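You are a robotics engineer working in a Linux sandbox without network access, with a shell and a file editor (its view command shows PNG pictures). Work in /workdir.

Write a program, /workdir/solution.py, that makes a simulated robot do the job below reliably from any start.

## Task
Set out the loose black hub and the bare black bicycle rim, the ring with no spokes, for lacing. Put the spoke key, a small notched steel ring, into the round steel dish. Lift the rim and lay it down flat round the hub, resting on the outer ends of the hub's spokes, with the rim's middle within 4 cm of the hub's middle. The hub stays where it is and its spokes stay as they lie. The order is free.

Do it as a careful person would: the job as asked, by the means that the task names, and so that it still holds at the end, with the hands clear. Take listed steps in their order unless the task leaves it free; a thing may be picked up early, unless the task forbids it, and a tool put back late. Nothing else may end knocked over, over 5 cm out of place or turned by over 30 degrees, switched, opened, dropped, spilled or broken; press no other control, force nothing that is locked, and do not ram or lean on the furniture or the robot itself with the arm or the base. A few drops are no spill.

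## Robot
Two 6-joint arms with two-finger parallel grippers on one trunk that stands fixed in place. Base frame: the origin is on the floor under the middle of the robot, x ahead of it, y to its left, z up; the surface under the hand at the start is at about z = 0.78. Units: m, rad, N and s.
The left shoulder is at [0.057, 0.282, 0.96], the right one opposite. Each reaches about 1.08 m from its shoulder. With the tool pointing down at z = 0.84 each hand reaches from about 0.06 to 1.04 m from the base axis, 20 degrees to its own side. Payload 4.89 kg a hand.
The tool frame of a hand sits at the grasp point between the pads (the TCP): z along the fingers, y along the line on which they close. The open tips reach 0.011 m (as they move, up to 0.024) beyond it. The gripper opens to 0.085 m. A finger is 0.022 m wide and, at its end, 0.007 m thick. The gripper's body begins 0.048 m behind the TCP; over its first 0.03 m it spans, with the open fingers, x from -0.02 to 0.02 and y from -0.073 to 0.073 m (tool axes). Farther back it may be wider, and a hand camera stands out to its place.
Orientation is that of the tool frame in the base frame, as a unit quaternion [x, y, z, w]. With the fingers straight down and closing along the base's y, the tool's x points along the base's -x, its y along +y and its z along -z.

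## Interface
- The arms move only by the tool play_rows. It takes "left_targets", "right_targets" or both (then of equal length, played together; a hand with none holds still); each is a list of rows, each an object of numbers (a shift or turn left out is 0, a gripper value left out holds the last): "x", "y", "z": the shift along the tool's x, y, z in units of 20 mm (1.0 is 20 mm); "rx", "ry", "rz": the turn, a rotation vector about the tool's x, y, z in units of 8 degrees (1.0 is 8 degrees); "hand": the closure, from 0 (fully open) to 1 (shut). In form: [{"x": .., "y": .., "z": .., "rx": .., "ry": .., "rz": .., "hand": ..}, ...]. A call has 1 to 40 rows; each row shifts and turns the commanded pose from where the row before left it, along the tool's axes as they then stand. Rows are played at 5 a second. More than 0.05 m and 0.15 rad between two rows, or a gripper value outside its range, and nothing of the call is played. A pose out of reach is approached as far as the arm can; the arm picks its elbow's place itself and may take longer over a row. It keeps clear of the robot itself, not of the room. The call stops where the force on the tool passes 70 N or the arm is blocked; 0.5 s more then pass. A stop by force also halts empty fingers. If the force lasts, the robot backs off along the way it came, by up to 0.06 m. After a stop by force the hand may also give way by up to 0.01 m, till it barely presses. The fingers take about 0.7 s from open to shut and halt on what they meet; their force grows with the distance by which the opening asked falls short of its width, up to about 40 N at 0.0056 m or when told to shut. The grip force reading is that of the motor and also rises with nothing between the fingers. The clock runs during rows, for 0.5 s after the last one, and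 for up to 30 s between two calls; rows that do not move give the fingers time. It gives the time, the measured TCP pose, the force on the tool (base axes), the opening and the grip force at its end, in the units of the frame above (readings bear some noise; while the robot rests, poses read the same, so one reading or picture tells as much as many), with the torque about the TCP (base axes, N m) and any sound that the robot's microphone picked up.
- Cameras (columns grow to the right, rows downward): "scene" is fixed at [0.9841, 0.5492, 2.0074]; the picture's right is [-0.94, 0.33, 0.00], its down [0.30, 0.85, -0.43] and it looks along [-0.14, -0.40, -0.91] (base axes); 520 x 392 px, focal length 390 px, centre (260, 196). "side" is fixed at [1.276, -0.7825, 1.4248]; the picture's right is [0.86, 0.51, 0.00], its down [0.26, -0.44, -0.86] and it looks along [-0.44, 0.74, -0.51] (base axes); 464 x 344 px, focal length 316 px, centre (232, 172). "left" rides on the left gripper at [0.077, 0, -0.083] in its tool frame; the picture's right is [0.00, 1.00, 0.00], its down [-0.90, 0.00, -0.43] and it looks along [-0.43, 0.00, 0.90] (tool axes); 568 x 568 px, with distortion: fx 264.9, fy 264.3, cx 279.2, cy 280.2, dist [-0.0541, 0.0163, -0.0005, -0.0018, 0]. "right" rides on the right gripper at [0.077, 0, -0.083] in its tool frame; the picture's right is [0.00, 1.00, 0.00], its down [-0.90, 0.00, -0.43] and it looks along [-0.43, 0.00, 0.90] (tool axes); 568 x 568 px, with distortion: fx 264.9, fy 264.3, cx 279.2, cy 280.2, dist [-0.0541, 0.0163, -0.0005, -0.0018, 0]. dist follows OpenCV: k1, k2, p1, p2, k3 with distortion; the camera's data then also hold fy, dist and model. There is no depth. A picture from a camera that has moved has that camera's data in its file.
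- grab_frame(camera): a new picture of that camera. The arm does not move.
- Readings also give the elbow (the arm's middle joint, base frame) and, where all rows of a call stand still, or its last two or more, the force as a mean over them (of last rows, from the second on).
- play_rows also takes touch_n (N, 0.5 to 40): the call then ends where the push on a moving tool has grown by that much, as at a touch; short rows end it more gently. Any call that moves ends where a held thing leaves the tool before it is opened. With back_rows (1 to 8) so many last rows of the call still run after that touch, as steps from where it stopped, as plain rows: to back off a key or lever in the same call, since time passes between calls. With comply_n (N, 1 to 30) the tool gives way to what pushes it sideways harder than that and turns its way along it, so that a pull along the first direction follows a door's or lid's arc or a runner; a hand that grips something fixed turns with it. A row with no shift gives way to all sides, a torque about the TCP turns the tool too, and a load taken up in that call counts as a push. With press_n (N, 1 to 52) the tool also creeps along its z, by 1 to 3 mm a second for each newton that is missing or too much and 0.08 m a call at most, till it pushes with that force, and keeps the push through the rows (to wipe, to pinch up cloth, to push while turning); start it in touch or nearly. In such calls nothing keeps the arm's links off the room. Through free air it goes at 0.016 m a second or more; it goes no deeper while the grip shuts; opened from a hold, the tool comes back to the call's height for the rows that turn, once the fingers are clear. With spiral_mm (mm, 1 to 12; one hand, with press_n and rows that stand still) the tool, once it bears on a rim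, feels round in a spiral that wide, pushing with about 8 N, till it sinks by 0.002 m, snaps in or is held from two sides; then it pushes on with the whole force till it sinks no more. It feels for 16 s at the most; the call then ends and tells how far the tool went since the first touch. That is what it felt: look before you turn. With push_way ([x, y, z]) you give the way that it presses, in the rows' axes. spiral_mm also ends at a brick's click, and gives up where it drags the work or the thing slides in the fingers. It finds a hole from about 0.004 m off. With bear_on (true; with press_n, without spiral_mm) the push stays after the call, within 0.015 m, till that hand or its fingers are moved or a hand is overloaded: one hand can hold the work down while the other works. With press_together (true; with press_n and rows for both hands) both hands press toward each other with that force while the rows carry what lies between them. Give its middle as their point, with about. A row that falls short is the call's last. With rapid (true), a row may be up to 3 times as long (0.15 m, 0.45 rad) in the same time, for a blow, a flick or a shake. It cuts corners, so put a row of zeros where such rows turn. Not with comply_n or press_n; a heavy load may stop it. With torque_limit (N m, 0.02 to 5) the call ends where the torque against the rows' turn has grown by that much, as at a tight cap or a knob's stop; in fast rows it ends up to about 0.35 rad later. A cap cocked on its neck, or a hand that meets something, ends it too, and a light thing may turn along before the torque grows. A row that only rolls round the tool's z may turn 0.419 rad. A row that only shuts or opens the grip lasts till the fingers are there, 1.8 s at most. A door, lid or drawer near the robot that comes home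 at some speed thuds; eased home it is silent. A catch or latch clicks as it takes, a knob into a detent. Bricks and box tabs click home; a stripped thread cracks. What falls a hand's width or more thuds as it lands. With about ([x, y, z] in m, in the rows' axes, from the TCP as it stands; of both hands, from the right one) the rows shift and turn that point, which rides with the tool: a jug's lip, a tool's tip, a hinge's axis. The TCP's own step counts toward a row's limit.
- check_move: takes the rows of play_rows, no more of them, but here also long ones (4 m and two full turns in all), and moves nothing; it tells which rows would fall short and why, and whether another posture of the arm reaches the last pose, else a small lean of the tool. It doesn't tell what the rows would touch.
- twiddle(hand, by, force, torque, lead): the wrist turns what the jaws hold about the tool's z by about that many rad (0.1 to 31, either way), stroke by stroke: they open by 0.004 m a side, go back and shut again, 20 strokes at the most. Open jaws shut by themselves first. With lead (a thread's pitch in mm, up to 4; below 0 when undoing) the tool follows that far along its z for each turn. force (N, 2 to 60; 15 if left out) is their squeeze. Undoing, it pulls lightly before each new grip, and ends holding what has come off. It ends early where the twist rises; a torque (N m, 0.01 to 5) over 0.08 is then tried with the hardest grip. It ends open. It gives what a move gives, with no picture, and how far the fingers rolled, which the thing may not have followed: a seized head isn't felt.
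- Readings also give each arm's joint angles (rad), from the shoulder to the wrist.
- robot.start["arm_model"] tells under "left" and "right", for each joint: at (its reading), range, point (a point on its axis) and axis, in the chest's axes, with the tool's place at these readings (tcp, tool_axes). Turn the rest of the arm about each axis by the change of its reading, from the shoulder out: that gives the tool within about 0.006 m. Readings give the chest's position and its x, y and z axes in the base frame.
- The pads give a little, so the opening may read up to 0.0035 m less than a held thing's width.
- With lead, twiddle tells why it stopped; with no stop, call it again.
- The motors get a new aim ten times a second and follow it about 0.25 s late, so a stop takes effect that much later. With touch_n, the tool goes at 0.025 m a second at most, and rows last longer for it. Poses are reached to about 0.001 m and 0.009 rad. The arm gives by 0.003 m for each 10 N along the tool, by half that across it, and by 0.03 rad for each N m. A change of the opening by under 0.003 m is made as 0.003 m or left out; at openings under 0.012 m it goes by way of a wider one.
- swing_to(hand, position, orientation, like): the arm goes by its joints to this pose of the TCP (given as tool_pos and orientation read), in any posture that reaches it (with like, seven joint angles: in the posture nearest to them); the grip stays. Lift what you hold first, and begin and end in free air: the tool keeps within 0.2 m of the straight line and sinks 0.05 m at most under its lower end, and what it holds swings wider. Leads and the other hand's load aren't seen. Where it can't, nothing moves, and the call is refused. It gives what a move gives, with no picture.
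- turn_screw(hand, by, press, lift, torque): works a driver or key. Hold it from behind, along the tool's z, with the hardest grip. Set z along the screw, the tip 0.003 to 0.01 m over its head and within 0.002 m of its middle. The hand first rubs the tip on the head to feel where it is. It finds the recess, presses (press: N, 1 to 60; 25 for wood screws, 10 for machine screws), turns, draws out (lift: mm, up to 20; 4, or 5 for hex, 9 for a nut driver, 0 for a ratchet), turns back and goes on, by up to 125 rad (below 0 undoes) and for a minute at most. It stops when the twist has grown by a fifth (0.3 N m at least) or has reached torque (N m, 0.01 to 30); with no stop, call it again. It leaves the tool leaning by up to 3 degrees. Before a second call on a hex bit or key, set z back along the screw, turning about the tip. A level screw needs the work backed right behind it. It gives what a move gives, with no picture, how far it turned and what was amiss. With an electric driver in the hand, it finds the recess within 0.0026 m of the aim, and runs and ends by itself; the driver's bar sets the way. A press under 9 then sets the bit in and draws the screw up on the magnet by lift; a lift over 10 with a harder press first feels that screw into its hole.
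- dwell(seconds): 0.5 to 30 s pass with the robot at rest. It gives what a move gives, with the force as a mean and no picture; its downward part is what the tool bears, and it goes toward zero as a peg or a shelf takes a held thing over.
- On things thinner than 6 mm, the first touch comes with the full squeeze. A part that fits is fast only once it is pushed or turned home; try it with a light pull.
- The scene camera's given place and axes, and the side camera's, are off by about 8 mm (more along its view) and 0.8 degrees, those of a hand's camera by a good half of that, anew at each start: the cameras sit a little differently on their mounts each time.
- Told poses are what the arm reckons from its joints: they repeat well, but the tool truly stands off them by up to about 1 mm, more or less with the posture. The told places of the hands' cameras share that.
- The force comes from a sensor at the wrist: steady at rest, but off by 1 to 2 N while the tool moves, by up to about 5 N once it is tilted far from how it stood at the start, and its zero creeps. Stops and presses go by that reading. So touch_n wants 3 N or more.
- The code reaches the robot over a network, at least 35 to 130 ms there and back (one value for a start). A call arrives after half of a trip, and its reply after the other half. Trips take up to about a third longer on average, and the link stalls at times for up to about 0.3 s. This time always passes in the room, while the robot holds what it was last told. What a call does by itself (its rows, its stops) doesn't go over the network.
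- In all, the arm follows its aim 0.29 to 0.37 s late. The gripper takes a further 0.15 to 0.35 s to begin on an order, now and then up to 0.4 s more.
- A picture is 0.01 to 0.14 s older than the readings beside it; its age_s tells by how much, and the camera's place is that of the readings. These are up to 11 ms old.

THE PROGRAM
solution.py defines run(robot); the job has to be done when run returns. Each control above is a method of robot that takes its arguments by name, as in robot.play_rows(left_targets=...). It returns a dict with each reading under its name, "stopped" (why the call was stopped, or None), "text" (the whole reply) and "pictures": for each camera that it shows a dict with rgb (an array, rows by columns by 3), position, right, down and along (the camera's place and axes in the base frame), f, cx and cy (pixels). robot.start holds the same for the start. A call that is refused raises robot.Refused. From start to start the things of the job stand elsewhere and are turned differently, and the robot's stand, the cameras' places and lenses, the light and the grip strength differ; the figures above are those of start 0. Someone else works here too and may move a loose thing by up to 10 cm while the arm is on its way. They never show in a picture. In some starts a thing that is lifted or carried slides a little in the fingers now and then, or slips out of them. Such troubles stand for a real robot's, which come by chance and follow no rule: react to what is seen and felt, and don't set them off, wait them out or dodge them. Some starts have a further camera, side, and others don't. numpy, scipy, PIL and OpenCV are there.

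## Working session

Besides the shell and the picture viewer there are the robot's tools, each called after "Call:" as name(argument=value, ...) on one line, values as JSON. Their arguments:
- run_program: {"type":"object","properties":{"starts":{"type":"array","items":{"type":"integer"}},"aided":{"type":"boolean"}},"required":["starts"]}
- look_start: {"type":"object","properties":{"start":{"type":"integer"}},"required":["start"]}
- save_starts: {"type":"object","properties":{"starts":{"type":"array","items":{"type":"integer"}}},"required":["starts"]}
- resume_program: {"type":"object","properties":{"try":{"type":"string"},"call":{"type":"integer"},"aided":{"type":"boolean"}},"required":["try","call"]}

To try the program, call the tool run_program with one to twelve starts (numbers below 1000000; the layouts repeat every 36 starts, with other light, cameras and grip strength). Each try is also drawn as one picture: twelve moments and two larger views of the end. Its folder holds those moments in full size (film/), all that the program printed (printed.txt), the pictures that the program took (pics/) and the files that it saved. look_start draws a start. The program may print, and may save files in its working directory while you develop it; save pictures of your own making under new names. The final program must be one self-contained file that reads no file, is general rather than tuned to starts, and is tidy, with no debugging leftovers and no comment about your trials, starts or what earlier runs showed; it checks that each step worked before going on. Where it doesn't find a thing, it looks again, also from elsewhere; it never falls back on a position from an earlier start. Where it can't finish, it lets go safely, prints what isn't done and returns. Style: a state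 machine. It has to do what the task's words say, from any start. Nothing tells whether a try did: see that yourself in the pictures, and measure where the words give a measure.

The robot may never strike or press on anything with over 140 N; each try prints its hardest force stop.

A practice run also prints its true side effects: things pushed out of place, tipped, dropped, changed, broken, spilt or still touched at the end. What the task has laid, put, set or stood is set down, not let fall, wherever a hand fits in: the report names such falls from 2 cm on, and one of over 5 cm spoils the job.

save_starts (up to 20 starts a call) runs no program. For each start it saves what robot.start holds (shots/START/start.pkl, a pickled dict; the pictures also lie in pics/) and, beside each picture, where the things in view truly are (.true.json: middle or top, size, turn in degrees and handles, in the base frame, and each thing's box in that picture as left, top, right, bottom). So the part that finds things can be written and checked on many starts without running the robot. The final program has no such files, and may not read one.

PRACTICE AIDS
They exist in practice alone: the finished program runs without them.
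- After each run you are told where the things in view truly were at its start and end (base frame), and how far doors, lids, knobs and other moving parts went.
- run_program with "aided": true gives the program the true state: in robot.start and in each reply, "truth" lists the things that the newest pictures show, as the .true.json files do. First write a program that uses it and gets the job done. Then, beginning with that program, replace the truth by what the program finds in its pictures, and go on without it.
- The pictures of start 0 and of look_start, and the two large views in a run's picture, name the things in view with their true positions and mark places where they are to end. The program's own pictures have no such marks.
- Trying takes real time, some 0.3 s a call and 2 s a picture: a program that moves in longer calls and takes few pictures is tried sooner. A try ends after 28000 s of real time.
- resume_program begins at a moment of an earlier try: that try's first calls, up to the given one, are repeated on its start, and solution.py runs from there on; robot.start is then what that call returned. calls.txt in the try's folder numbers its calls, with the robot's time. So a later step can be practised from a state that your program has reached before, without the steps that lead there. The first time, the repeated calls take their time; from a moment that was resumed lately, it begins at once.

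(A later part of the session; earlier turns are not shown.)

Call:
run_program(starts=[4340,4593,4849,5102,5358,5611,5864,6117,6371,6636])

```text
start 4340: the program ran to its end; ended at 121 s after 75 calls; force stops 0; side effects: none; picture: runs/030_start4340/film.png
truly, at the start (base frame, m): spoke key middle [0.475, -0.118, 0.784], turned -38.0 degrees; steel parts dish middle [0.357, -0.152, 0.801], turned -89.0 degrees; bicycle rim middle [1.046, 0.196, 0.799], turned -87.0 degrees; spoked rear hub middle [0.637, 0.24, 0.812], turned -90.0 degrees; spoke middle [0.622, 0.379, 0.809], turned to 80.2 degrees (shut -132.0, open 132.0); spoke middle [0.546, 0.372, 0.805], turned to 61.4 degrees (shut -132.0, open 132.0); spoke middle [0.653, 0.383, 0.808], turned to 69.9 degrees (shut -132.0, open 132.0); spoke middle [0.619, 0.392, 0.804], turned to 38.1 degrees (shut -132.0, open 132.0); spoke middle [0.561, 0.387, 0.798], turned to 17.8 degrees (shut -132.0, open 132.0); spoke middle [0.657, 0.394, 0.802], turned to 27.3 degrees (shut -132.0, open 132.0); spoke middle [0.616, 0.395, 0.796], turned to -5.2 degrees (shut -132.0, open 132.0); spoke middle [0.611, 0.374, 0.787], turned to -89.2 degrees (shut -132.0, open 132.0); spoke middle [0.601, 0.381, 0.788], turned to -68.9 degrees (shut -132.0, open 132.0); spoke middle [0.581, 0.391, 0.791], turned to -25.9 degrees (shut -132.0, open 132.0); spoke middle [0.614, 0.388, 0.79], turned to -48.1 degrees (shut -132.0, open 132.0); spoke middle [0.66, 0.395, 0.794], turned to -16.0 degrees (shut -132.0, open 132.0)
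truly, at the end (base frame, m): spoke key middle [0.358, -0.152, 0.798], turned -43.0 degrees; steel parts dish middle [0.357, -0.152, 0.801], turned -89.0 degrees; bicycle rim middle [0.637, 0.238, 0.802], turned -87.0 degrees; spoked rear hub middle [0.637, 0.24, 0.813], turned -90.0 degrees; rear axle nut middle [0.37, -0.44, 0.784], turned -90.0 degrees; reflector bag middle [0.632, -0.264, 0.811], turned -90.0 degrees; front axle nut middle [0.38, -0.475, 0.784], turned -90.0 degrees; spanner middle [0.43, -0.55, 0.784], turned -8.0 degrees; spoke middle [0.561, 0.388, 0.799], turned to 17.8 degrees (shut -132.0, open 132.0); spoke middle [0.546, 0.372, 0.805], turned to 61.5 degrees (shut -132.0, open 132.0); spoke middle [0.581, 0.391, 0.791], turned to -25.9 degrees (shut -132.0, open 132.0); spoke middle [0.619, 0.392, 0.804], turned to 38.1 degrees (shut -132.0, open 132.0); spoke middle [0.616, 0.395, 0.797], turned to -5.2 degrees (shut -132.0, open 132.0); spoke middle [0.622, 0.379, 0.809], turned to 80.3 degrees (shut -132.0, open 132.0); spoke middle [0.601, 0.381, 0.788], turned to -68.9 degrees (shut -132.0, open 132.0); spoke middle [0.614, 0.388, 0.79], turned to -48.1 degrees (shut -132.0, open 132.0)
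truly, parts that move: spoke turns from -132 (shut) to 132 (open) degrees: 80.2 at the start, 80.2 to 80.2 on the way, 80.2 at the end; spoke turns from -132 (shut) to 132 (open) degrees: 61.4 at the start, 61.4 to 61.4 on the way, 61.4 at the end; spoke turns from -132 (shut) to 132 (open) degrees: 69.9 at the start, 69.9 to 69.9 on the way, 69.9 at the end; spoke turns from -132 (shut) to 132 (open) degrees: 38.1 at the start, 38.1 to 38.1 on the way, 38.1 at the end; spoke turns from -132 (shut) to 132 (open) degrees: 17.8 at the start, 17.8 to 17.8 on the way, 17.8 at the end; spoke turns from -132 (shut) to 132 (open) degrees: 27.3 at the start, 27.3 to 27.3 on the way, 27.3 at the end; spoke turns from -132 (shut) to 132 (open) degrees: -5.2 at the start, -5.2 to -5.2 on the way, -5.2 at the end; spoke turns from -132 (shut) to 132 (open) degrees: -89.2 at the start, -89.2 to -89.2 on the way, -89.2 at the end
At 33 s: the key is no longer under the hand.
Done: the key is in the dish and the rim lies 2 mm off the middle of the hub.

start 4593: the program ran to its end; ended at 121 s after 77 calls; force stops 0; side effects: none; picture: runs/030_start4593/film.png
truly, at the start (base frame, m): spoke key middle [0.493, 0.118, 0.784], turned 153.0 degrees; steel parts dish middle [0.445, -0.193, 0.801], turned -127.0 degrees; bicycle rim middle [1.046, 0.196, 0.799], turned -87.0 degrees; spoked rear hub middle [0.637, 0.24, 0.812], turned -90.0 degrees; spoke middle [0.546, 0.372, 0.805], turned to 61.4 degrees (shut -132.0, open 132.0); spoke middle [0.622, 0.379, 0.809], turned to 80.2 degrees (shut -132.0, open 132.0); spoke middle [0.619, 0.392, 0.804], turned to 38.1 degrees (shut -132.0, open 132.0); spoke middle [0.561, 0.388, 0.798], turned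 to 17.8 degrees (shut -132.0, open 132.0); spoke middle [0.653, 0.383, 0.808], turned to 69.9 degrees (shut -132.0, open 132.0); spoke middle [0.616, 0.396, 0.796], turned to -5.2 degrees (shut -132.0, open 132.0); spoke middle [0.581, 0.391, 0.791], turned to -25.9 degrees (shut -132.0, open 132.0); spoke middle [0.657, 0.394, 0.802], turned to 27.3 degrees (shut -132.0, open 132.0); spoke middle [0.601, 0.382, 0.788], turned to -68.9 degrees (shut -132.0, open 132.0); spoke middle [0.611, 0.374, 0.787], turned to -89.2 degrees (shut -132.0, open 132.0); spoke middle [0.614, 0.388, 0.79], turned to -48.1 degrees (shut -132.0, open 132.0); spoke middle [0.66, 0.395, 0.794], turned to -16.0 degrees (shut -132.0, open 132.0)
truly, at the end (base frame, m): spoke key middle [0.446, -0.193, 0.798], turned 135.0 degrees; steel parts dish middle [0.445, -0.193, 0.801], turned -127.0 degrees; bicycle rim middle [0.636, 0.239, 0.802], turned -87.0 degrees; spoked rear hub middle [0.637, 0.24, 0.813], turned -90.0 degrees; rear axle nut middle [0.37, -0.44, 0.784], turned -90.0 degrees; reflector bag middle [0.633, -0.264, 0.811], turned -90.0 degrees; front axle nut middle [0.38, -0.475, 0.784], turned -90.0 degrees; spanner middle [0.43, -0.55, 0.784], turned -8.0 degrees; spoke middle [0.561, 0.388, 0.799], turned to 17.8 degrees (shut -132.0, open 132.0); spoke middle [0.546, 0.372, 0.805], turned to 61.4 degrees (shut -132.0, open 132.0); spoke middle [0.581, 0.391, 0.791], turned to -25.9 degrees (shut -132.0, open 132.0); spoke middle [0.619, 0.392, 0.804], turned to 38.1 degrees (shut -132.0, open 132.0); spoke middle [0.616, 0.396, 0.797], turned to -5.2 degrees (shut -132.0, open 132.0); spoke middle [0.622, 0.379, 0.809], turned to 80.2 degrees (shut -132.0, open 132.0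); spoke middle [0.601, 0.382, 0.788], turned to -68.9 degrees (shut -132.0, open 132.0); spoke middle [0.614, 0.388, 0.79], turned to -48.1 degrees (shut -132.0, open 132.0)
truly, parts that move: spoke turns from -132 (shut) to 132 (open) degrees: 61.4 at the start, 61.4 to 61.4 on the way, 61.4 at the end; spoke turns from -132 (shut) to 132 (open) degrees: 80.2 at the start, 80.2 to 80.2 on the way, 80.2 at the end; spoke turns from -132 (shut) to 132 (open) degrees: 38.1 at the start, 38.1 to 38.1 on the way, 38.1 at the end; spoke turns from -132 (shut) to 132 (open) degrees: 17.8 at the start, 17.8 to 17.8 on the way, 17.8 at the end; spoke turns from -132 (shut) to 132 (open) degrees: 69.9 at the start, 69.9 to 69.9 on the way, 69.9 at the end; spoke turns from -132 (shut) to 132 (open) degrees: -5.2 at the start, -5.2 to -5.2 on the way, -5.2 at the end; spoke turns from -132 (shut) to 132 (open) degrees: -25.9 at the start, -25.9 to -25.9 on the way, -25.9 at the end; spoke turns from -132 (shut) to 132 (open) degrees: 27.3 at the start, 27.3 to 27.3 on the way, 27.3 at the end
At 35 s: the key is no longer under the hand.
Done: the key is in the dish and the rim lies 2 mm off the middle of the hub.

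start 4849: the program ran to its end; ended at 121 s after 75 calls; force stops 0; side effects: none; picture: runs/030_start4849/film.png
truly, at the start (base frame, m): spoke key middle [0.387, 0.099, 0.784], turned -137.0 degrees; steel parts dish middle [0.424, -0.036, 0.801], turned 177.0 degrees; bicycle rim middle [1.046, 0.246, 0.799], turned -87.0 degrees; spoked rear hub middle [0.637, 0.29, 0.812], turned -90.0 degrees; spoke middle [0.622, 0.429, 0.809], turned to 80.2 degrees (shut -132.0, open 132.0); spoke middle [0.619, 0.442, 0.804], turned to 38.1 degrees (shut -132.0, open 132.0); spoke middle [0.546, 0.422, 0.805], turned to 61.4 degrees (shut -132.0, open 132.0); spoke middle [0.561, 0.437, 0.798], turned to 17.8 degrees (shut -132.0, open 132.0); spoke middle [0.653, 0.433, 0.808], turned to 69.9 degrees (shut -132.0, open 132.0); spoke middle [0.616, 0.445, 0.796], turned to -5.2 degrees (shut -132.0, open 132.0); spoke middle [0.582, 0.441, 0.791], turned to -25.9 degrees (shut -132.0, open 132.0); spoke middle [0.657, 0.444, 0.802], turned to 27.3 degrees (shut -132.0, open 132.0); spoke middle [0.614, 0.438, 0.79], turned to -48.1 degrees (shut -132.0, open 132.0); spoke middle [0.601, 0.431, 0.788], turned to -68.9 degrees (shut -132.0, open 132.0); spoke middle [0.66, 0.445, 0.794], turned to -16.0 degrees (shut -132.0, open 132.0); spoke middle [0.611, 0.424, 0.787], turned to -89.2 degrees (shut -132.0, open 132.0)
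truly, at the end (base frame, m): spoke key middle [0.425, -0.037, 0.798], turned -140.0 degrees; steel parts dish middle [0.424, -0.036, 0.801], turned 177.0 degrees; bicycle rim middle [0.637, 0.29, 0.802], turned -77.0 degrees; spoked rear hub middle [0.637, 0.29, 0.813], turned -90.0 degrees; rear axle nut middle [0.37, -0.39, 0.784], turned -90.0 degrees; front axle nut middle [0.38, -0.425, 0.784], turned -90.0 degrees; reflector bag middle [0.632, -0.214, 0.811], turned -90.0 degrees; spanner middle [0.43, -0.5, 0.784], turned -8.0 degrees; spoke middle [0.546, 0.422, 0.805], turned to 61.4 degrees (shut -132.0, open 132.0); spoke middle [0.561, 0.438, 0.799], turned to 17.7 degrees (shut -132.0, open 132.0); spoke middle [0.582, 0.441, 0.791], turned to -25.9 degrees (shut -132.0, open 132.0); spoke middle [0.619, 0.442, 0.804], turned to 38.1 degrees (shut -132.0, open 132.0); spoke middle [0.616, 0.445, 0.797], turned to -5.2 degrees (shut -132.0, open 132.0); spoke middle [0.622, 0.429, 0.809], turned to 80.2 degrees (shut -132.0, open 132.0); spoke middle [0.601, 0.432, 0.788], turned to -69.0 degrees (shut -132.0, open 132.0); spoke middle [0.614, 0.438, 0.79], turned to -48.1 degrees (shut -132.0, open 132.0)
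truly, parts that move: spoke turns from -132 (shut) to 132 (open) degrees: 80.2 at the start, 80.2 to 80.2 on the way, 80.2 at the end; spoke turns from -132 (shut) to 132 (open) degrees: 38.1 at the start, 38.1 to 38.1 on the way, 38.1 at the end; spoke turns from -132 (shut) to 132 (open) degrees: 61.4 at the start, 61.4 to 61.4 on the way, 61.4 at the end; spoke turns from -132 (shut) to 132 (open) degrees: 17.8 at the start, 17.7 to 17.8 on the way, 17.7 at the end; spoke turns from -132 (shut) to 132 (open) degrees: 69.9 at the start, 69.9 to 69.9 on the way, 69.9 at the end; spoke turns from -132 (shut) to 132 (open) degrees: -5.2 at the start, -5.2 to -5.2 on the way, -5.2 at the end; spoke turns from -132 (shut) to 132 (open) degrees: -25.9 at the start, -25.9 to -25.9 on the way, -25.9 at the end; spoke turns from -132 (shut) to 132 (open) degrees: 27.3 at the start, 27.3 to 27.3 on the way, 27.3 at the end
At 34 s: the key is no longer under the hand.
Done: the key is in the dish and the rim lies 2 mm off the middle of the hub.

start 5102: the program ran to its end; ended at 137 s after 83 calls; force stops 0; side effects: none; picture: runs/030_start5102/film.png
truly, at the start (base frame, m): spoke key middle [0.43, 0.156, 0.784], turned -79.0 degrees; steel parts dish middle [0.335, -0.019, 0.801], turned 93.0 degrees; bicycle rim middle [0.996, 0.246, 0.799], turned -87.0 degrees; spoked rear hub middle [0.587, 0.29, 0.812], turned -90.0 degrees; reflector bag middle [0.582, -0.214, 0.811], turned -90.0 degrees; spoke middle [0.572, 0.429, 0.809], turned to 80.2 degrees (shut -132.0, open 132.0); spoke middle [0.568, 0.138, 0.804], turned to -38.4 degrees (shut -132.0, open 132.0); spoke middle [0.496, 0.422, 0.805], turned to 61.4 degrees (shut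 -132.0, open 132.0); spoke middle [0.564, 0.134, 0.796], turned to 4.9 degrees (shut -132.0, open 132.0); spoke middle [0.606, 0.141, 0.806], turned to -49.1 degrees (shut -132.0, open 132.0); spoke middle [0.569, 0.442, 0.804], turned to 38.1 degrees (shut -132.0, open 132.0); spoke middle [0.572, 0.151, 0.809], turned to -80.5 degrees (shut -132.0, open 132.0); spoke middle [0.529, 0.137, 0.798], turned to -17.8 degrees (shut -132.0, open 132.0); spoke middle [0.603, 0.433, 0.808], turned to 69.9 degrees (shut -132.0, open 132.0); spoke middle [0.608, 0.134, 0.798], turned to -5.9 degrees (shut -132.0, open 132.0); spoke middle [0.511, 0.438, 0.798], turned to 17.8 degrees (shut -132.0, open 132.0)
truly, at the end (base frame, m): spoke key middle [0.336, -0.019, 0.798], turned -91.0 degrees; steel parts dish middle [0.335, -0.019, 0.801], turned 93.0 degrees; bicycle rim middle [0.586, 0.287, 0.802], turned -86.0 degrees; spoked rear hub middle [0.587, 0.29, 0.813], turned -90.0 degrees; reflector bag middle [0.582, -0.214, 0.811], turned -90.0 degrees; rear axle nut middle [0.32, -0.39, 0.784], turned -90.0 degrees; front axle nut middle [0.33, -0.425, 0.784], turned -90.0 degrees; spanner middle [0.38, -0.5, 0.784], turned -8.0 degrees; spoke middle [0.511, 0.438, 0.799], turned to 17.8 degrees (shut -132.0, open 132.0); spoke middle [0.496, 0.422, 0.805], turned to 61.4 degrees (shut -132.0, open 132.0); spoke middle [0.532, 0.441, 0.791], turned to -25.9 degrees (shut -132.0, open 132.0); spoke middle [0.569, 0.442, 0.804], turned to 38.1 degrees (shut -132.0, open 132.0); spoke middle [0.567, 0.445, 0.797], turned to -5.2 degrees (shut -132.0, open 132.0); spoke middle [0.572, 0.429, 0.809], turned to 80.3 degrees (shut -132.0, open 132.0); spoke middle [0.564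, 0.438, 0.79], turned to -48.1 degrees (shut -132.0, open 132.0); spoke middle [0.551, 0.432, 0.788], turned to -68.9 degrees (shut -132.0, open 132.0)
truly, parts that move: spoke turns from -132 (shut) to 132 (open) degrees: 80.2 at the start, 80.2 to 80.2 on the way, 80.2 at the end; spoke turns from -132 (shut) to 132 (open) degrees: -38.4 at the start, -38.4 to -38.4 on the way, -38.4 at the end; spoke turns from -132 (shut) to 132 (open) degrees: 61.4 at the start, 61.4 to 61.4 on the way, 61.4 at the end; spoke turns from -132 (shut) to 132 (open) degrees: 4.9 at the start, 4.9 to 4.9 on the way, 4.9 at the end; spoke turns from -132 (shut) to 132 (open) degrees: -49.1 at the start, -49.1 to -49.1 on the way, -49.1 at the end; spoke turns from -132 (shut) to 132 (open) degrees: 38.1 at the start, 38.1 to 38.1 on the way, 38.1 at the end; spoke turns from -132 (shut) to 132 (open) degrees: -80.5 at the start, -80.5 to -80.5 on the way, -80.5 at the end; spoke turns from -132 (shut) to 132 (open) degrees: -17.8 at the start, -17.8 to -17.8 on the way, -17.8 at the end
At 46 s: the key slipped out of the fingers.
Done: the key is in the dish and the rim lies 2 mm off the middle of the hub.

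start 5358: the program ran to its end; ended at 125 s after 81 calls; force stops 0; side effects: none; picture: runs/030_start5358/film.png
truly, at the start (base frame, m): spoke key middle [0.461, -0.039, 0.784], turned -37.0 degrees; steel parts dish middle [0.459, -0.245, 0.801], turned -2.0 degrees; bicycle rim middle [1.096, 0.196, 0.799], turned -87.0 degrees; spoked rear hub middle [0.687, 0.24, 0.812], turned -90.0 degrees; spoke middle [0.609, 0.117, 0.808], turned to -102.4 degrees (shut -132.0, open 132.0); spoke middle [0.619, 0.099, 0.805], turned to -60.9 degrees (shut -132.0, open 132.0); spoke middle [0.596, 0.372, 0.805], turned to 61.4 degrees (shut -132.0, open 132.0); reflector bag middle [0.683, -0.264, 0.811], turned -90.0 degrees; spoke middle [0.629, 0.088, 0.798], turned to -17.8 degrees (shut -132.0, open 132.0); spoke middle [0.672, 0.101, 0.809], turned to -80.5 degrees (shut -132.0, open 132.0); spoke middle [0.611, 0.388, 0.798], turned to 17.8 degrees (shut -132.0, open 132.0); spoke middle [0.668, 0.088, 0.804], turned to -38.4 degrees (shut -132.0, open 132.0); spoke middle [0.639, 0.088, 0.791], turned to 25.7 degrees (shut -132.0, open 132.0); spoke middle [0.652, 0.098, 0.788], turned to 68.6 degrees (shut -132.0, open 132.0); spoke middle [0.672, 0.379, 0.809], turned to 80.2 degrees (shut -132.0, open 132.0); spoke middle [0.703, 0.105, 0.809], turned to -90.7 degrees (shut -132.0, open 132.0)
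truly, at the end (base frame, m): spoke key middle [0.46, -0.244, 0.798], turned -38.0 degrees; steel parts dish middle [0.459, -0.245, 0.801], turned -2.0 degrees; bicycle rim middle [0.687, 0.24, 0.802], turned -87.0 degrees; spoked rear hub middle [0.687, 0.24, 0.813], turned -90.0 degrees; rear axle nut middle [0.42, -0.44, 0.784], turned -90.0 degrees; front axle nut middle [0.43, -0.475, 0.784], turned -90.0 degrees; reflector bag middle [0.683, -0.264, 0.811], turned -90.0 degrees; spanner middle [0.48, -0.55, 0.784], turned -8.0 degrees; spoke middle [0.596, 0.372, 0.805], turned to 61.3 degrees (shut -132.0, open 132.0); spoke middle [0.611, 0.388, 0.799], turned to 17.6 degrees (shut -132.0, open 132.0)
truly, parts that move: spoke turns from -132 (shut) to 132 (open) degrees: -102.4 at the start, -102.4 to -102.4 on the way, -102.4 at the end; spoke turns from -132 (shut) to 132 (open) degrees: -60.9 at the start, -60.9 to -60.9 on the way, -60.9 at the end; spoke turns from -132 (shut) to 132 (open) degrees: 61.4 at the start, 61.4 to 61.4 on the way, 61.4 at the end; spoke turns from -132 (shut) to 132 (open) degrees: -17.8 at the start, -17.8 to -17.8 on the way, -17.8 at the end; spoke turns from -132 (shut) to 132 (open) degrees: -80.5 at the start, -80.5 to -80.5 on the way, -80.5 at the end; spoke turns from -132 (shut) to 132 (open) degrees: 17.8 at the start, 17.6 to 17.8 on the way, 17.6 at the end; spoke turns from -132 (shut) to 132 (open) degrees: -38.4 at the start, -38.4 to -38.4 on the way, -38.4 at the end; spoke turns from -132 (shut) to 132 (open) degrees: 25.7 at the start, 25.2 to 25.7 on the way, 25.2 at the end
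At 37 s: the key is no longer under the hand.
Done: the key is in the dish and the rim lies 1 mm off the middle of the hub.

start 5611: the program ran to its end; ended at 105 s after 66 calls; force stops 0; side effects: none; picture: runs/030_start5611/film.png
truly, at the start (base frame, m): spoke key middle [0.484, 0.004, 0.784], turned 108.0 degrees; steel parts dish middle [0.454, -0.25, 0.801], turned 135.0 degrees; bicycle rim middle [1.046, 0.196, 0.799], turned -87.0 degrees; spoked rear hub middle [0.637, 0.24, 0.812], turned -90.0 degrees; spoke middle [0.546, 0.372, 0.805], turned to 61.4 degrees (shut -132.0, open 132.0); spoke middle [0.559, 0.117, 0.808], turned to -102.4 degrees (shut -132.0, open 132.0); spoke middle [0.569, 0.099, 0.805], turned to -60.9 degrees (shut -132.0, open 132.0); spoke middle [0.561, 0.388, 0.798], turned to 17.8 degrees (shut -132.0, open 132.0); spoke middle [0.622, 0.379, 0.809], turned to 80.2 degrees (shut -132.0, open 132.0); spoke middle [0.622, 0.101, 0.809], turned to -80.5 degrees (shut -132.0, open 132.0); spoke middle [0.579, 0.088, 0.798], turned to -17.8 degrees (shut -132.0, open 132.0); spoke middle [0.619, 0.392, 0.804], turned to 38.1 degrees (shut -132.0, open 132.0); spoke middle [0.581, 0.391, 0.791], turned to -25.9 degrees (shut -132.0, open 132.0); spoke middle [0.601, 0.382, 0.788], turned to -68.9 degrees (shut -132.0, open 132.0); spoke middle [0.611, 0.374, 0.787], turned to -89.2 degrees (shut -132.0, open 132.0); spoke middle [0.618, 0.088, 0.804], turned to -38.4 degrees (shut -132.0, open 132.0)
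truly, at the end (base frame, m): spoke key middle [0.456, -0.25, 0.798], turned 108.0 degrees; steel parts dish middle [0.454, -0.25, 0.801], turned 135.0 degrees; bicycle rim middle [0.638, 0.244, 0.802], turned -86.0 degrees; spoked rear hub middle [0.637, 0.24, 0.813], turned -90.0 degrees; rear axle nut middle [0.37, -0.44, 0.784], turned -90.0 degrees; reflector bag middle [0.633, -0.264, 0.811], turned -90.0 degrees; front axle nut middle [0.38, -0.475, 0.784], turned -90.0 degrees; spanner middle [0.43, -0.55, 0.784], turned -8.0 degrees; spoke middle [0.561, 0.387, 0.799], turned to 18.1 degrees (shut -132.0, open 132.0); spoke middle [0.546, 0.372, 0.805], turned to 61.7 degrees (shut -132.0, open 132.0); spoke middle [0.581, 0.391, 0.791], turned to -25.6 degrees (shut -132.0, open 132.0); spoke middle [0.619, 0.392, 0.804], turned to 38.4 degrees (shut -132.0, open 132.0); spoke middle [0.616, 0.395, 0.797], turned to -4.9 degrees (shut -132.0, open 132.0); spoke middle [0.622, 0.379, 0.809], turned to 80.5 degrees (shut -132.0, open 132.0); spoke middle [0.601, 0.382, 0.788], turned to -68.6 degrees (shut -132.0, open 132.0); spoke middle [0.614, 0.388, 0.79], turned to -47.8 degrees (shut -132.0, open 132.0)
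truly, parts that move: spoke turns from -132 (shut) to 132 (open) degrees: 61.4 at the start, 61.4 to 61.4 on the way, 61.4 at the end; spoke turns from -132 (shut) to 132 (open) degrees: -102.4 at the start, -102.4 to -102.4 on the way, -102.4 at the end; spoke turns from -132 (shut) to 132 (open) degrees: -60.9 at the start, -60.9 to -60.9 on the way, -60.9 at the end; spoke turns from -132 (shut) to 132 (open) degrees: 17.8 at the start, 17.8 to 18.1 on the way, 18.1 at the end; spoke turns from -132 (shut) to 132 (open) degrees: 80.2 at the start, 80.2 to 80.2 on the way, 80.2 at the end; spoke turns from -132 (shut) to 132 (open) degrees: -80.5 at the start, -80.5 to -80.5 on the way, -80.5 at the end; spoke turns from -132 (shut) to 132 (open) degrees: -17.8 at the start, -17.8 to -17.8 on the way, -17.8 at the end; spoke turns from -132 (shut) to 132 (open) degrees: 38.1 at the start, 38.1 to 38.1 on the way, 38.1 at the end
Done: the key is in the dish and the rim lies 5 mm off the middle of the hub.

start 5864: the program ran to its end; ended at 111 s after 68 calls; force stops 0; side effects: none; picture: runs/030_start5864/film.png
truly, at the start (base frame, m): spoke key middle [0.456, 0.083, 0.784], turned -119.0 degrees; steel parts dish middle [0.484, -0.206, 0.801], turned 1.0 degrees; bicycle rim middle [1.046, 0.296, 0.799], turned -87.0 degrees; spoked rear hub middle [0.637, 0.34, 0.812], turned -90.0 degrees; spoke middle [0.622, 0.479, 0.809], turned to 80.2 degrees (shut -132.0, open 132.0); spoke middle [0.653, 0.483, 0.808], turned to 69.9 degrees (shut -132.0, open 132.0); spoke middle [0.619, 0.492, 0.804], turned to 38.1 degrees (shut -132.0, open 132.0); spoke middle [0.546, 0.472, 0.805], turned to 61.4 degrees (shut -132.0, open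 132.0); spoke middle [0.657, 0.494, 0.802], turned to 27.3 degrees (shut -132.0, open 132.0); spoke middle [0.616, 0.495, 0.796], turned to -5.2 degrees (shut -132.0, open 132.0); spoke middle [0.561, 0.487, 0.798], turned to 17.8 degrees (shut -132.0, open 132.0); spoke middle [0.614, 0.488, 0.79], turned to -48.1 degrees (shut -132.0, open 132.0); spoke middle [0.582, 0.491, 0.791], turned to -25.9 degrees (shut -132.0, open 132.0); spoke middle [0.66, 0.495, 0.794], turned to -16.0 degrees (shut -132.0, open 132.0); spoke middle [0.601, 0.481, 0.788], turned to -68.9 degrees (shut -132.0, open 132.0); spoke middle [0.611, 0.474, 0.787], turned to -89.2 degrees (shut -132.0, open 132.0)
truly, at the end (base frame, m): spoke key middle [0.485, -0.204, 0.798], turned -119.0 degrees; steel parts dish middle [0.484, -0.206, 0.801], turned 1.0 degrees; bicycle rim middle [0.637, 0.339, 0.802], turned -87.0 degrees; spoked rear hub middle [0.637, 0.34, 0.813], turned -90.0 degrees; rear axle nut middle [0.37, -0.34, 0.784], turned -90.0 degrees; front axle nut middle [0.38, -0.375, 0.784], turned -90.0 degrees; spanner middle [0.43, -0.45, 0.784], turned -8.0 degrees; spoke middle [0.546, 0.472, 0.805], turned to 61.7 degrees (shut -132.0, open 132.0); spoke middle [0.561, 0.487, 0.799], turned to 18.0 degrees (shut -132.0, open 132.0); spoke middle [0.582, 0.491, 0.791], turned to -25.6 degrees (shut -132.0, open 132.0); reflector bag middle [0.632, -0.164, 0.811], turned -90.0 degrees; spoke middle [0.619, 0.492, 0.804], turned to 38.4 degrees (shut -132.0, open 132.0); spoke middle [0.616, 0.495, 0.797], turned to -4.9 degrees (shut -132.0, open 132.0); spoke middle [0.622, 0.479, 0.809], turned to 80.5 degrees (shut -132.0, open 132.0); spoke middle [0.601, 0.481, 0.788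], turned to -68.7 degrees (shut -132.0, open 132.0); spoke middle [0.614, 0.488, 0.79], turned to -47.8 degrees (shut -132.0, open 132.0)
truly, parts that move: spoke turns from -132 (shut) to 132 (open) degrees: 80.2 at the start, 80.2 to 80.2 on the way, 80.2 at the end; spoke turns from -132 (shut) to 132 (open) degrees: 69.9 at the start, 69.9 to 69.9 on the way, 69.9 at the end; spoke turns from -132 (shut) to 132 (open) degrees: 38.1 at the start, 38.1 to 38.1 on the way, 38.1 at the end; spoke turns from -132 (shut) to 132 (open) degrees: 61.4 at the start, 61.4 to 61.4 on the way, 61.4 at the end; spoke turns from -132 (shut) to 132 (open) degrees: 27.3 at the start, 27.3 to 27.3 on the way, 27.3 at the end; spoke turns from -132 (shut) to 132 (open) degrees: -5.2 at the start, -5.2 to -5.2 on the way, -5.2 at the end; spoke turns from -132 (shut) to 132 (open) degrees: 17.8 at the start, 17.8 to 18 on the way, 18 at the end; spoke turns from -132 (shut) to 132 (open) degrees: -48.1 at the start, -48.1 to -47.8 on the way, -47.8 at the end
Done: the key is in the dish and the rim lies 3 mm off the middle of the hub.

start 6117: the program ran to its end; ended at 120 s after 78 calls; force stops 0; side effects: none; picture: runs/030_start6117/film.png
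truly, at the start (base frame, m): spoke key middle [0.46, 0.037, 0.784], turned 2.0 degrees; steel parts dish middle [0.48, -0.19, 0.801], turned -2.0 degrees; bicycle rim middle [1.096, 0.296, 0.799], turned -87.0 degrees; spoked rear hub middle [0.687, 0.34, 0.812], turned -90.0 degrees; spoke middle [0.672, 0.479, 0.809], turned to 80.2 degrees (shut -132.0, open 132.0); spoke middle [0.703, 0.483, 0.808], turned to 69.9 degrees (shut -132.0, open 132.0); spoke middle [0.669, 0.492, 0.804], turned to 38.1 degrees (shut -132.0, open 132.0); spoke middle [0.781, 0.46, 0.809], turned to 91.8 degrees (shut -132.0, open 132.0); spoke middle [0.707, 0.494, 0.802], turned to 27.3 degrees (shut -132.0, open 132.0); spoke middle [0.764, 0.482, 0.806], turned to 49.3 degrees (shut -132.0, open 132.0); spoke middle [0.596, 0.472, 0.805], turned to 61.4 degrees (shut -132.0, open 132.0); spoke middle [0.666, 0.495, 0.796], turned to -5.2 degrees (shut -132.0, open 132.0); spoke middle [0.71, 0.495, 0.794], turned to -16.0 degrees (shut -132.0, open 132.0); spoke middle [0.661, 0.474, 0.787], turned to -89.2 degrees (shut -132.0, open 132.0); spoke middle [0.754, 0.491, 0.798], turned to 5.8 degrees (shut -132.0, open 132.0); spoke middle [0.664, 0.488, 0.79], turned to -48.1 degrees (shut -132.0, open 132.0)
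truly, at the end (base frame, m): spoke key middle [0.48, -0.19, 0.798], turned -6.0 degrees; steel parts dish middle [0.48, -0.19, 0.801], turned -2.0 degrees; bicycle rim middle [0.686, 0.34, 0.802], turned -87.0 degrees; spoked rear hub middle [0.687, 0.34, 0.813], turned -90.0 degrees; rear axle nut middle [0.42, -0.34, 0.784], turned -90.0 degrees; front axle nut middle [0.43, -0.375, 0.784], turned -90.0 degrees; spanner middle [0.48, -0.45, 0.784], turned -8.0 degrees; spoke middle [0.596, 0.472, 0.805], turned to 61.7 degrees (shut -132.0, open 132.0); spoke middle [0.611, 0.487, 0.799], turned to 18.0 degrees (shut -132.0, open 132.0); sponge middle [0.42, -0.57, 0.796]; spoke middle [0.632, 0.491, 0.791], turned to -25.6 degrees (shut -132.0, open 132.0); reflector bag middle [0.682, -0.164, 0.811], turned -90.0 degrees; spoke middle [0.669, 0.492, 0.804], turned to 38.4 degrees (shut -132.0, open 132.0); spoke middle [0.666, 0.495, 0.797], turned to -4.9 degrees (shut -132.0, open 132.0); spoke middle [0.672, 0.479, 0.809], turned to 80.5 degrees (shut -132.0, open 132.0); spoke middle [0.651, 0.481, 0.788], turned to -68.7 degrees (shut -132.0, open 132.0)
truly, parts that move: spoke turns from -132 (shut) to 132 (open) degrees: 80.2 at the start, 80.2 to 80.2 on the way, 80.2 at the end; spoke turns from -132 (shut) to 132 (open) degrees: 69.9 at the start, 69.9 to 69.9 on the way, 69.9 at the end; spoke turns from -132 (shut) to 132 (open) degrees: 38.1 at the start, 38.1 to 38.1 on the way, 38.1 at the end; spoke turns from -132 (shut) to 132 (open) degrees: 91.8 at the start, 91.8 to 91.8 on the way, 91.8 at the end; spoke turns from -132 (shut) to 132 (open) degrees: 27.3 at the start, 27.3 to 27.3 on the way, 27.3 at the end; spoke turns from -132 (shut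) to 132 (open) degrees: 49.3 at the start, 49.3 to 49.3 on the way, 49.3 at the end; spoke turns from -132 (shut) to 132 (open) degrees: 61.4 at the start, 61.4 to 61.4 on the way, 61.4 at the end; spoke turns from -132 (shut) to 132 (open) degrees: -5.2 at the start, -5.2 to -5.2 on the way, -5.2 at the end
At 37 s: the key is no longer under the hand.
Done: the key is in the dish and the rim lies 1 mm off the middle of the hub.

start 6371: the program ran to its end; ended at 177 s after 96 calls; force stops 0; side effects: none; picture: runs/030_start6371/film.png
truly, at the start (base frame, m): spoke key middle [0.384, -0.054, 0.784], turned 119.0 degrees; steel parts dish middle [0.386, -0.273, 0.801], turned -81.0 degrees; bicycle rim middle [0.996, 0.246, 0.799], turned -87.0 degrees; spoked rear hub middle [0.587, 0.29, 0.812], turned -90.0 degrees; reflector bag middle [0.582, -0.214, 0.811], turned -90.0 degrees; wrapped seat post middle [0.783, -0.261, 0.796], turned -90.0 degrees; bolt bag middle [0.825, -0.222, 0.835], turned -90.0 degrees; green parts bag middle [0.787, -0.18, 0.811], turned -90.0 degrees; black wrapped seat post middle [0.754, -0.357, 0.798], turned -90.0 degrees; black wrapped seat post middle [0.74, -0.382, 0.798], turned -90.0 degrees; spoke middle [0.603, 0.155, 0.809], turned to -90.7 degrees (shut -132.0, open 132.0); spoke middle [0.665, 0.155, 0.808], turned to -70.7 degrees (shut -132.0, open 132.0); spoke middle [0.572, 0.151, 0.809], turned to -80.5 degrees (shut -132.0, open 132.0); spoke middle [0.606, 0.141, 0.806], turned to -49.1 degrees (shut -132.0, open 132.0); spoke middle [0.651, 0.14, 0.802], turned to -27.8 degrees (shut -132.0, open 132.0); spoke middle [0.681, 0.41, 0.809], turned to 91.8 degrees (shut -132.0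, open 132.0)
truly, at the end (base frame, m): spoke key middle [0.389, -0.272, 0.798], turned 120.0 degrees; steel parts dish middle [0.386, -0.273, 0.801], turned -81.0 degrees; bicycle rim middle [0.588, 0.289, 0.802], turned -85.0 degrees; spoked rear hub middle [0.587, 0.29, 0.813], turned -90.0 degrees; reflector bag middle [0.582, -0.214, 0.811], turned -90.0 degrees; rear axle nut middle [0.32, -0.39, 0.784], turned -90.0 degrees; front axle nut middle [0.33, -0.425, 0.784], turned -90.0 degrees; spanner middle [0.38, -0.5, 0.784], turned -8.0 degrees; spoke middle [0.511, 0.438, 0.799], turned to 17.8 degrees (shut -132.0, open 132.0); spoke middle [0.496, 0.422, 0.805], turned to 61.5 degrees (shut -132.0, open 132.0); spoke middle [0.532, 0.441, 0.791], turned to -25.8 degrees (shut -132.0, open 132.0); spoke middle [0.569, 0.442, 0.804], turned to 38.1 degrees (shut -132.0, open 132.0); spoke middle [0.566, 0.445, 0.797], turned to -5.2 degrees (shut -132.0, open 132.0); spoke middle [0.572, 0.429, 0.809], turned to 80.3 degrees (shut -132.0, open 132.0); spoke middle [0.564, 0.438, 0.79], turned to -48.0 degrees (shut -132.0, open 132.0); spoke middle [0.551, 0.432, 0.788], turned to -68.9 degrees (shut -132.0, open 132.0)
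truly, parts that move: spoke turns from -132 (shut) to 132 (open) degrees: -90.7 at the start, -90.7 to -90.7 on the way, -90.7 at the end; spoke turns from -132 (shut) to 132 (open) degrees: -70.7 at the start, -70.7 to -70.7 on the way, -70.7 at the end; spoke turns from -132 (shut) to 132 (open) degrees: -80.5 at the start, -80.5 to -80.5 on the way, -80.5 at the end; spoke turns from -132 (shut) to 132 (open) degrees: -49.1 at the start, -49.1 to -49.1 on the way, -49.1 at the end; spoke turns from -132 (shut) to 132 (open) degrees: -27.8 at the start, -28.1 to -27.8 on the way, -28.1 at the end; spoke turns from -132 (shut) to 132 (open) degrees: 91.8 at the start, 91.8 to 91.8 on the way, 91.8 at the end; spoke turns from -132 (shut) to 132 (open) degrees: 61.4 at the start, 61.4 to 61.4 on the way, 61.4 at the end; spoke turns from -132 (shut) to 132 (open) degrees: 80.2 at the start, 80.2 to 80.2 on the way, 80.2 at the end
At 77 s: the rim slipped out of a hand.
At 112 s: the rim slipped out of a hand.
Done: the key is in the dish and the rim lies 2 mm off the middle of the hub.

start 6636: the program ran to its end; ended at 108 s after 67 calls; force stops 0; side effects: none; picture: runs/030_start6636/film.png
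truly, at the start (base frame, m): spoke key middle [0.55, 0.186, 0.784], turned -107.0 degrees; steel parts dish middle [0.387, -0.177, 0.801], turned 39.0 degrees; bicycle rim middle [1.046, 0.246, 0.799], turned -87.0 degrees; spoked rear hub middle [0.637, 0.29, 0.812], turned -90.0 degrees; spoke middle [0.546, 0.422, 0.805], turned to 61.4 degrees (shut -132.0, open 132.0); spoke middle [0.561, 0.438, 0.798], turned to 17.8 degrees (shut -132.0, open 132.0); spoke middle [0.622, 0.429, 0.809], turned to 80.2 degrees (shut -132.0, open 132.0); spoke middle [0.619, 0.442, 0.804], turned to 38.1 degrees (shut -132.0, open 132.0); spoke middle [0.581, 0.441, 0.791], turned to -25.9 degrees (shut -132.0, open 132.0); spoke middle [0.653, 0.433, 0.808], turned to 69.9 degrees (shut -132.0, open 132.0); spoke middle [0.616, 0.446, 0.796], turned to -5.2 degrees (shut -132.0, open 132.0); spoke middle [0.601, 0.432, 0.788], turned to -68.9 degrees (shut -132.0, open 132.0); spoke middle [0.614, 0.438, 0.79], turned to -48.1 degrees (shut -132.0, open 132.0); spoke middle [0.611, 0.424, 0.787], turned to -89.2 degrees (shut -132.0, open 132.0); spoke middle [0.657, 0.444, 0.802], turned to 27.3 degrees (shut -132.0, open 132.0); reflector bag middle [0.633, -0.214, 0.811], turned -90.0 degrees
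truly, at the end (base frame, m): spoke key middle [0.394, -0.177, 0.798], turned -101.0 degrees; steel parts dish middle [0.387, -0.177, 0.801], turned 39.0 degrees; bicycle rim middle [0.638, 0.289, 0.802], turned -87.0 degrees; spoked rear hub middle [0.637, 0.29, 0.813], turned -90.0 degrees; rear axle nut middle [0.37, -0.39, 0.784], turned -90.0 degrees; front axle nut middle [0.38, -0.425, 0.784], turned -90.0 degrees; reflector bag middle [0.633, -0.214, 0.811], turned -90.0 degrees; spanner middle [0.43, -0.5, 0.784], turned -8.0 degrees; spoke middle [0.546, 0.422, 0.805], turned to 61.8 degrees (shut -132.0, open 132.0); spoke middle [0.561, 0.437, 0.799], turned to 18.1 degrees (shut -132.0, open 132.0); spoke middle [0.581, 0.441, 0.791], turned to -25.5 degrees (shut -132.0, open 132.0); spoke middle [0.619, 0.442, 0.804], turned to 38.5 degrees (shut -132.0, open 132.0); spoke middle [0.616, 0.445, 0.797], turned to -4.8 degrees (shut -132.0, open 132.0); spoke middle [0.622, 0.429, 0.809], turned to 80.6 degrees (shut -132.0, open 132.0); spoke middle [0.601, 0.432, 0.788], turned to -68.6 degrees (shut -132.0, open 132.0); spoke middle [0.614, 0.438, 0.79], turned to -47.7 degrees (shut -132.0, open 132.0)
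truly, parts that move: spoke turns from -132 (shut) to 132 (open) degrees: 61.4 at the start, 61.4 to 61.4 on the way, 61.4 at the end; spoke turns from -132 (shut) to 132 (open) degrees: 17.8 at the start, 17.8 to 18.1 on the way, 18.1 at the end; spoke turns from -132 (shut) to 132 (open) degrees: 80.2 at the start, 80.2 to 80.2 on the way, 80.2 at the end; spoke turns from -132 (shut) to 132 (open) degrees: 38.1 at the start, 38.1 to 38.1 on the way, 38.1 at the end; spoke turns from -132 (shut) to 132 (open) degrees: -25.9 at the start, -25.9 to -25.9 on the way, -25.9 at the end; spoke turns from -132 (shut) to 132 (open) degrees: 69.9 at the start, 69.9 to 69.9 on the way, 69.9 at the end; spoke turns from -132 (shut) to 132 (open) degrees: -5.2 at the start, -5.2 to -5.2 on the way, -5.2 at the end; spoke turns from -132 (shut) to 132 (open) degrees: -68.9 at the start, -68.9 to -68.6 on the way, -68.6 at the end
Done: the key is in the dish and the rim lies 1 mm off the middle of the hub.
```

```bash
cd /workdir && cmp solution.py dev/clean_v4.py && echo same && ls runs/030_start6371 runs/030_start6371/film && cat runs/030_start6371/printed.txt && cat runs/030_start6371/calls.txt | cut -c1-150 | sed -n 35,96p
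```

```text
same
runs/030_start6371:
calls.txt
film
film.png
pics
printed.txt
solution.py

runs/030_start6371/film:
00_0s.png
01_14s.png
02_26s.png
03_46s.png
04_57s.png
05_73s.png
06_85s.png
07_97s.png
08_118s.png
09_145s.png
10_164s.png
11_177s.png
At 77 s: the rim slipped out of a hand.
At 112 s: the rim slipped out of a hand.
Done: the key is in the dish and the rim lies 2 mm off the middle of the hub.
35 44.4 s grab_frame
36 46.0 s play_rows
37 47.7 s play_rows
38 49.2 s play_rows
39 50.3 s play_rows
40 52.0 s play_rows
41 52.1 s grab_frame
42 53.6 s play_rows
43 57.2 s play_rows
44 57.2 s grab_frame
45 60.7 s play_rows
46 60.8 s grab_frame
47 66.4 s play_rows
48 66.5 s grab_frame
49 66.6 s grab_frame
50 73.1 s play_rows
51 74.8 s play_rows
52 77.4 s play_rows
53 79.1 s play_rows
54 84.8 s play_rows
55 86.5 s play_rows
56 88.4 s play_rows
57 92.1 s play_rows
58 94.4 s play_rows
59 94.5 s grab_frame
60 97.3 s play_rows
61 97.4 s grab_frame
62 102.2 s play_rows
63 102.2 s grab_frame
64 102.3 s grab_frame
65 108.0 s play_rows
66 110.0 s play_rows
67 111.8 s play_rows
68 113.5 s play_rows
69 118.2 s play_rows
70 119.7 s play_rows
71 121.5 s play_rows
72 125.9 s play_rows
73 128.4 s play_rows
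74 128.5 s grab_frame
75 131.3 s play_rows
76 131.4 s grab_frame
77 137.0 s play_rows
78 137.1 s grab_frame
79 137.1 s grab_frame
80 142.7 s play_rows
81 144.6 s play_rows
82 147.3 s play_rows
83 155.0 s play_rows
84 157.1 s play_rows
85 159.8 s play_rows
86 162.1 s play_rows
87 164.0 s play_rows
88 166.5 s play_rows
89 168.8 s play_rows
90 168.9 s grab_frame
91 171.3 s play_rows
92 171.4 s grab_frame
93 174.3 s play_rows
94 175.5 s play_rows
95 175.8 s grab_frame
96 177.3 s play_rows
```

View /workdir/runs/030_start6371/film.png

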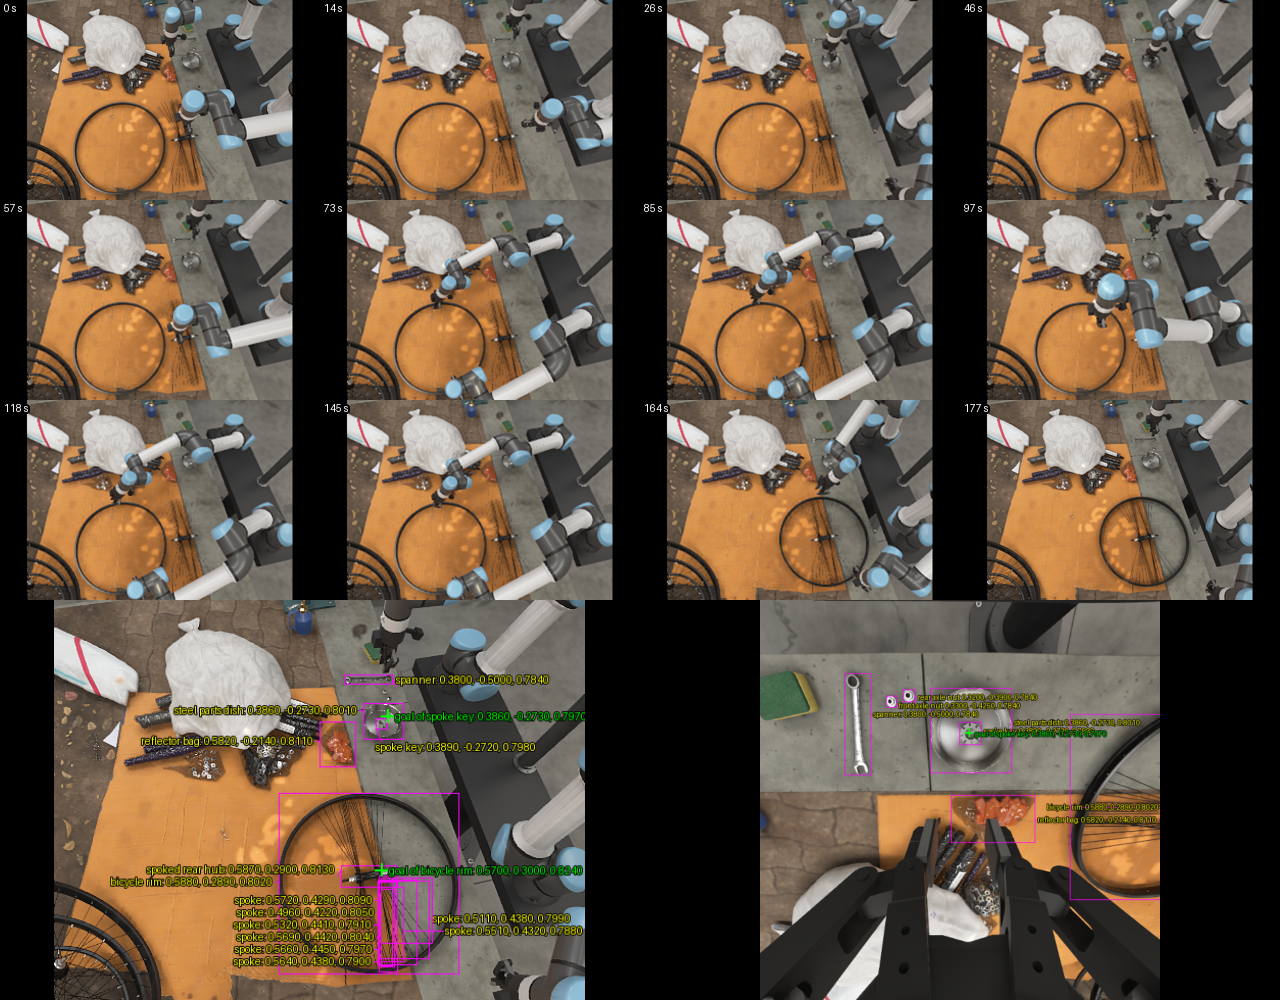

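```bash
cd /workdir && python3 - <<'E'
import glob
from PIL import Image, ImageDraw
ds=sorted(glob.glob('runs/030_start*'))
W,H=400,302
M=Image.new('RGB',(W*4,H*3))
for i,d in enumerate(ds):
    f=sorted(glob.glob(d+'/film/*.png'))[-1]
    im=Image.open(f).convert('RGB').resize((W,H))
    ImageDraw.Draw(im).text((4,4),d.split('start')[1],fill=(255,255,0))
    M.paste(im,((i%4)*W,(i//4)*H))
M.save('/tmp/end030.png')
E
for d in runs/028_* runs/029_* runs/030_*; do cmp -s $d/solution.py solution.py || echo "differs $d"; done
echo key slips: $(cat runs/02[89]_*/printed.txt runs/030_*/printed.txt | grep -c "key slipped")
echo rim slips: $(cat runs/02[89]_*/printed.txt runs/030_*/printed.txt | grep -c "rim slipped")
echo tries with slips: $(grep -l slipped runs/02[89]_*/printed.txt runs/030_*/printed.txt | wc -l)
echo done: $(grep -l "^Done" runs/02[89]_*/printed.txt runs/030_*/printed.txt | wc -l)
cat runs/02[89]_*/printed.txt runs/030_*/printed.txt | sed 's/At [0-9]* s: //; s/[0-9]* mm/N mm/' | sort | uniq -c
```

```text
key slips: 8
rim slips: 3
tries with slips: 7
done: 30
     30 Done: the key is in the dish and the rim lies N mm off the middle of the hub.
      8 the key is no longer under the hand.
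      8 the key slipped out of the fingers.
      3 the rim slipped out of a hand.
```

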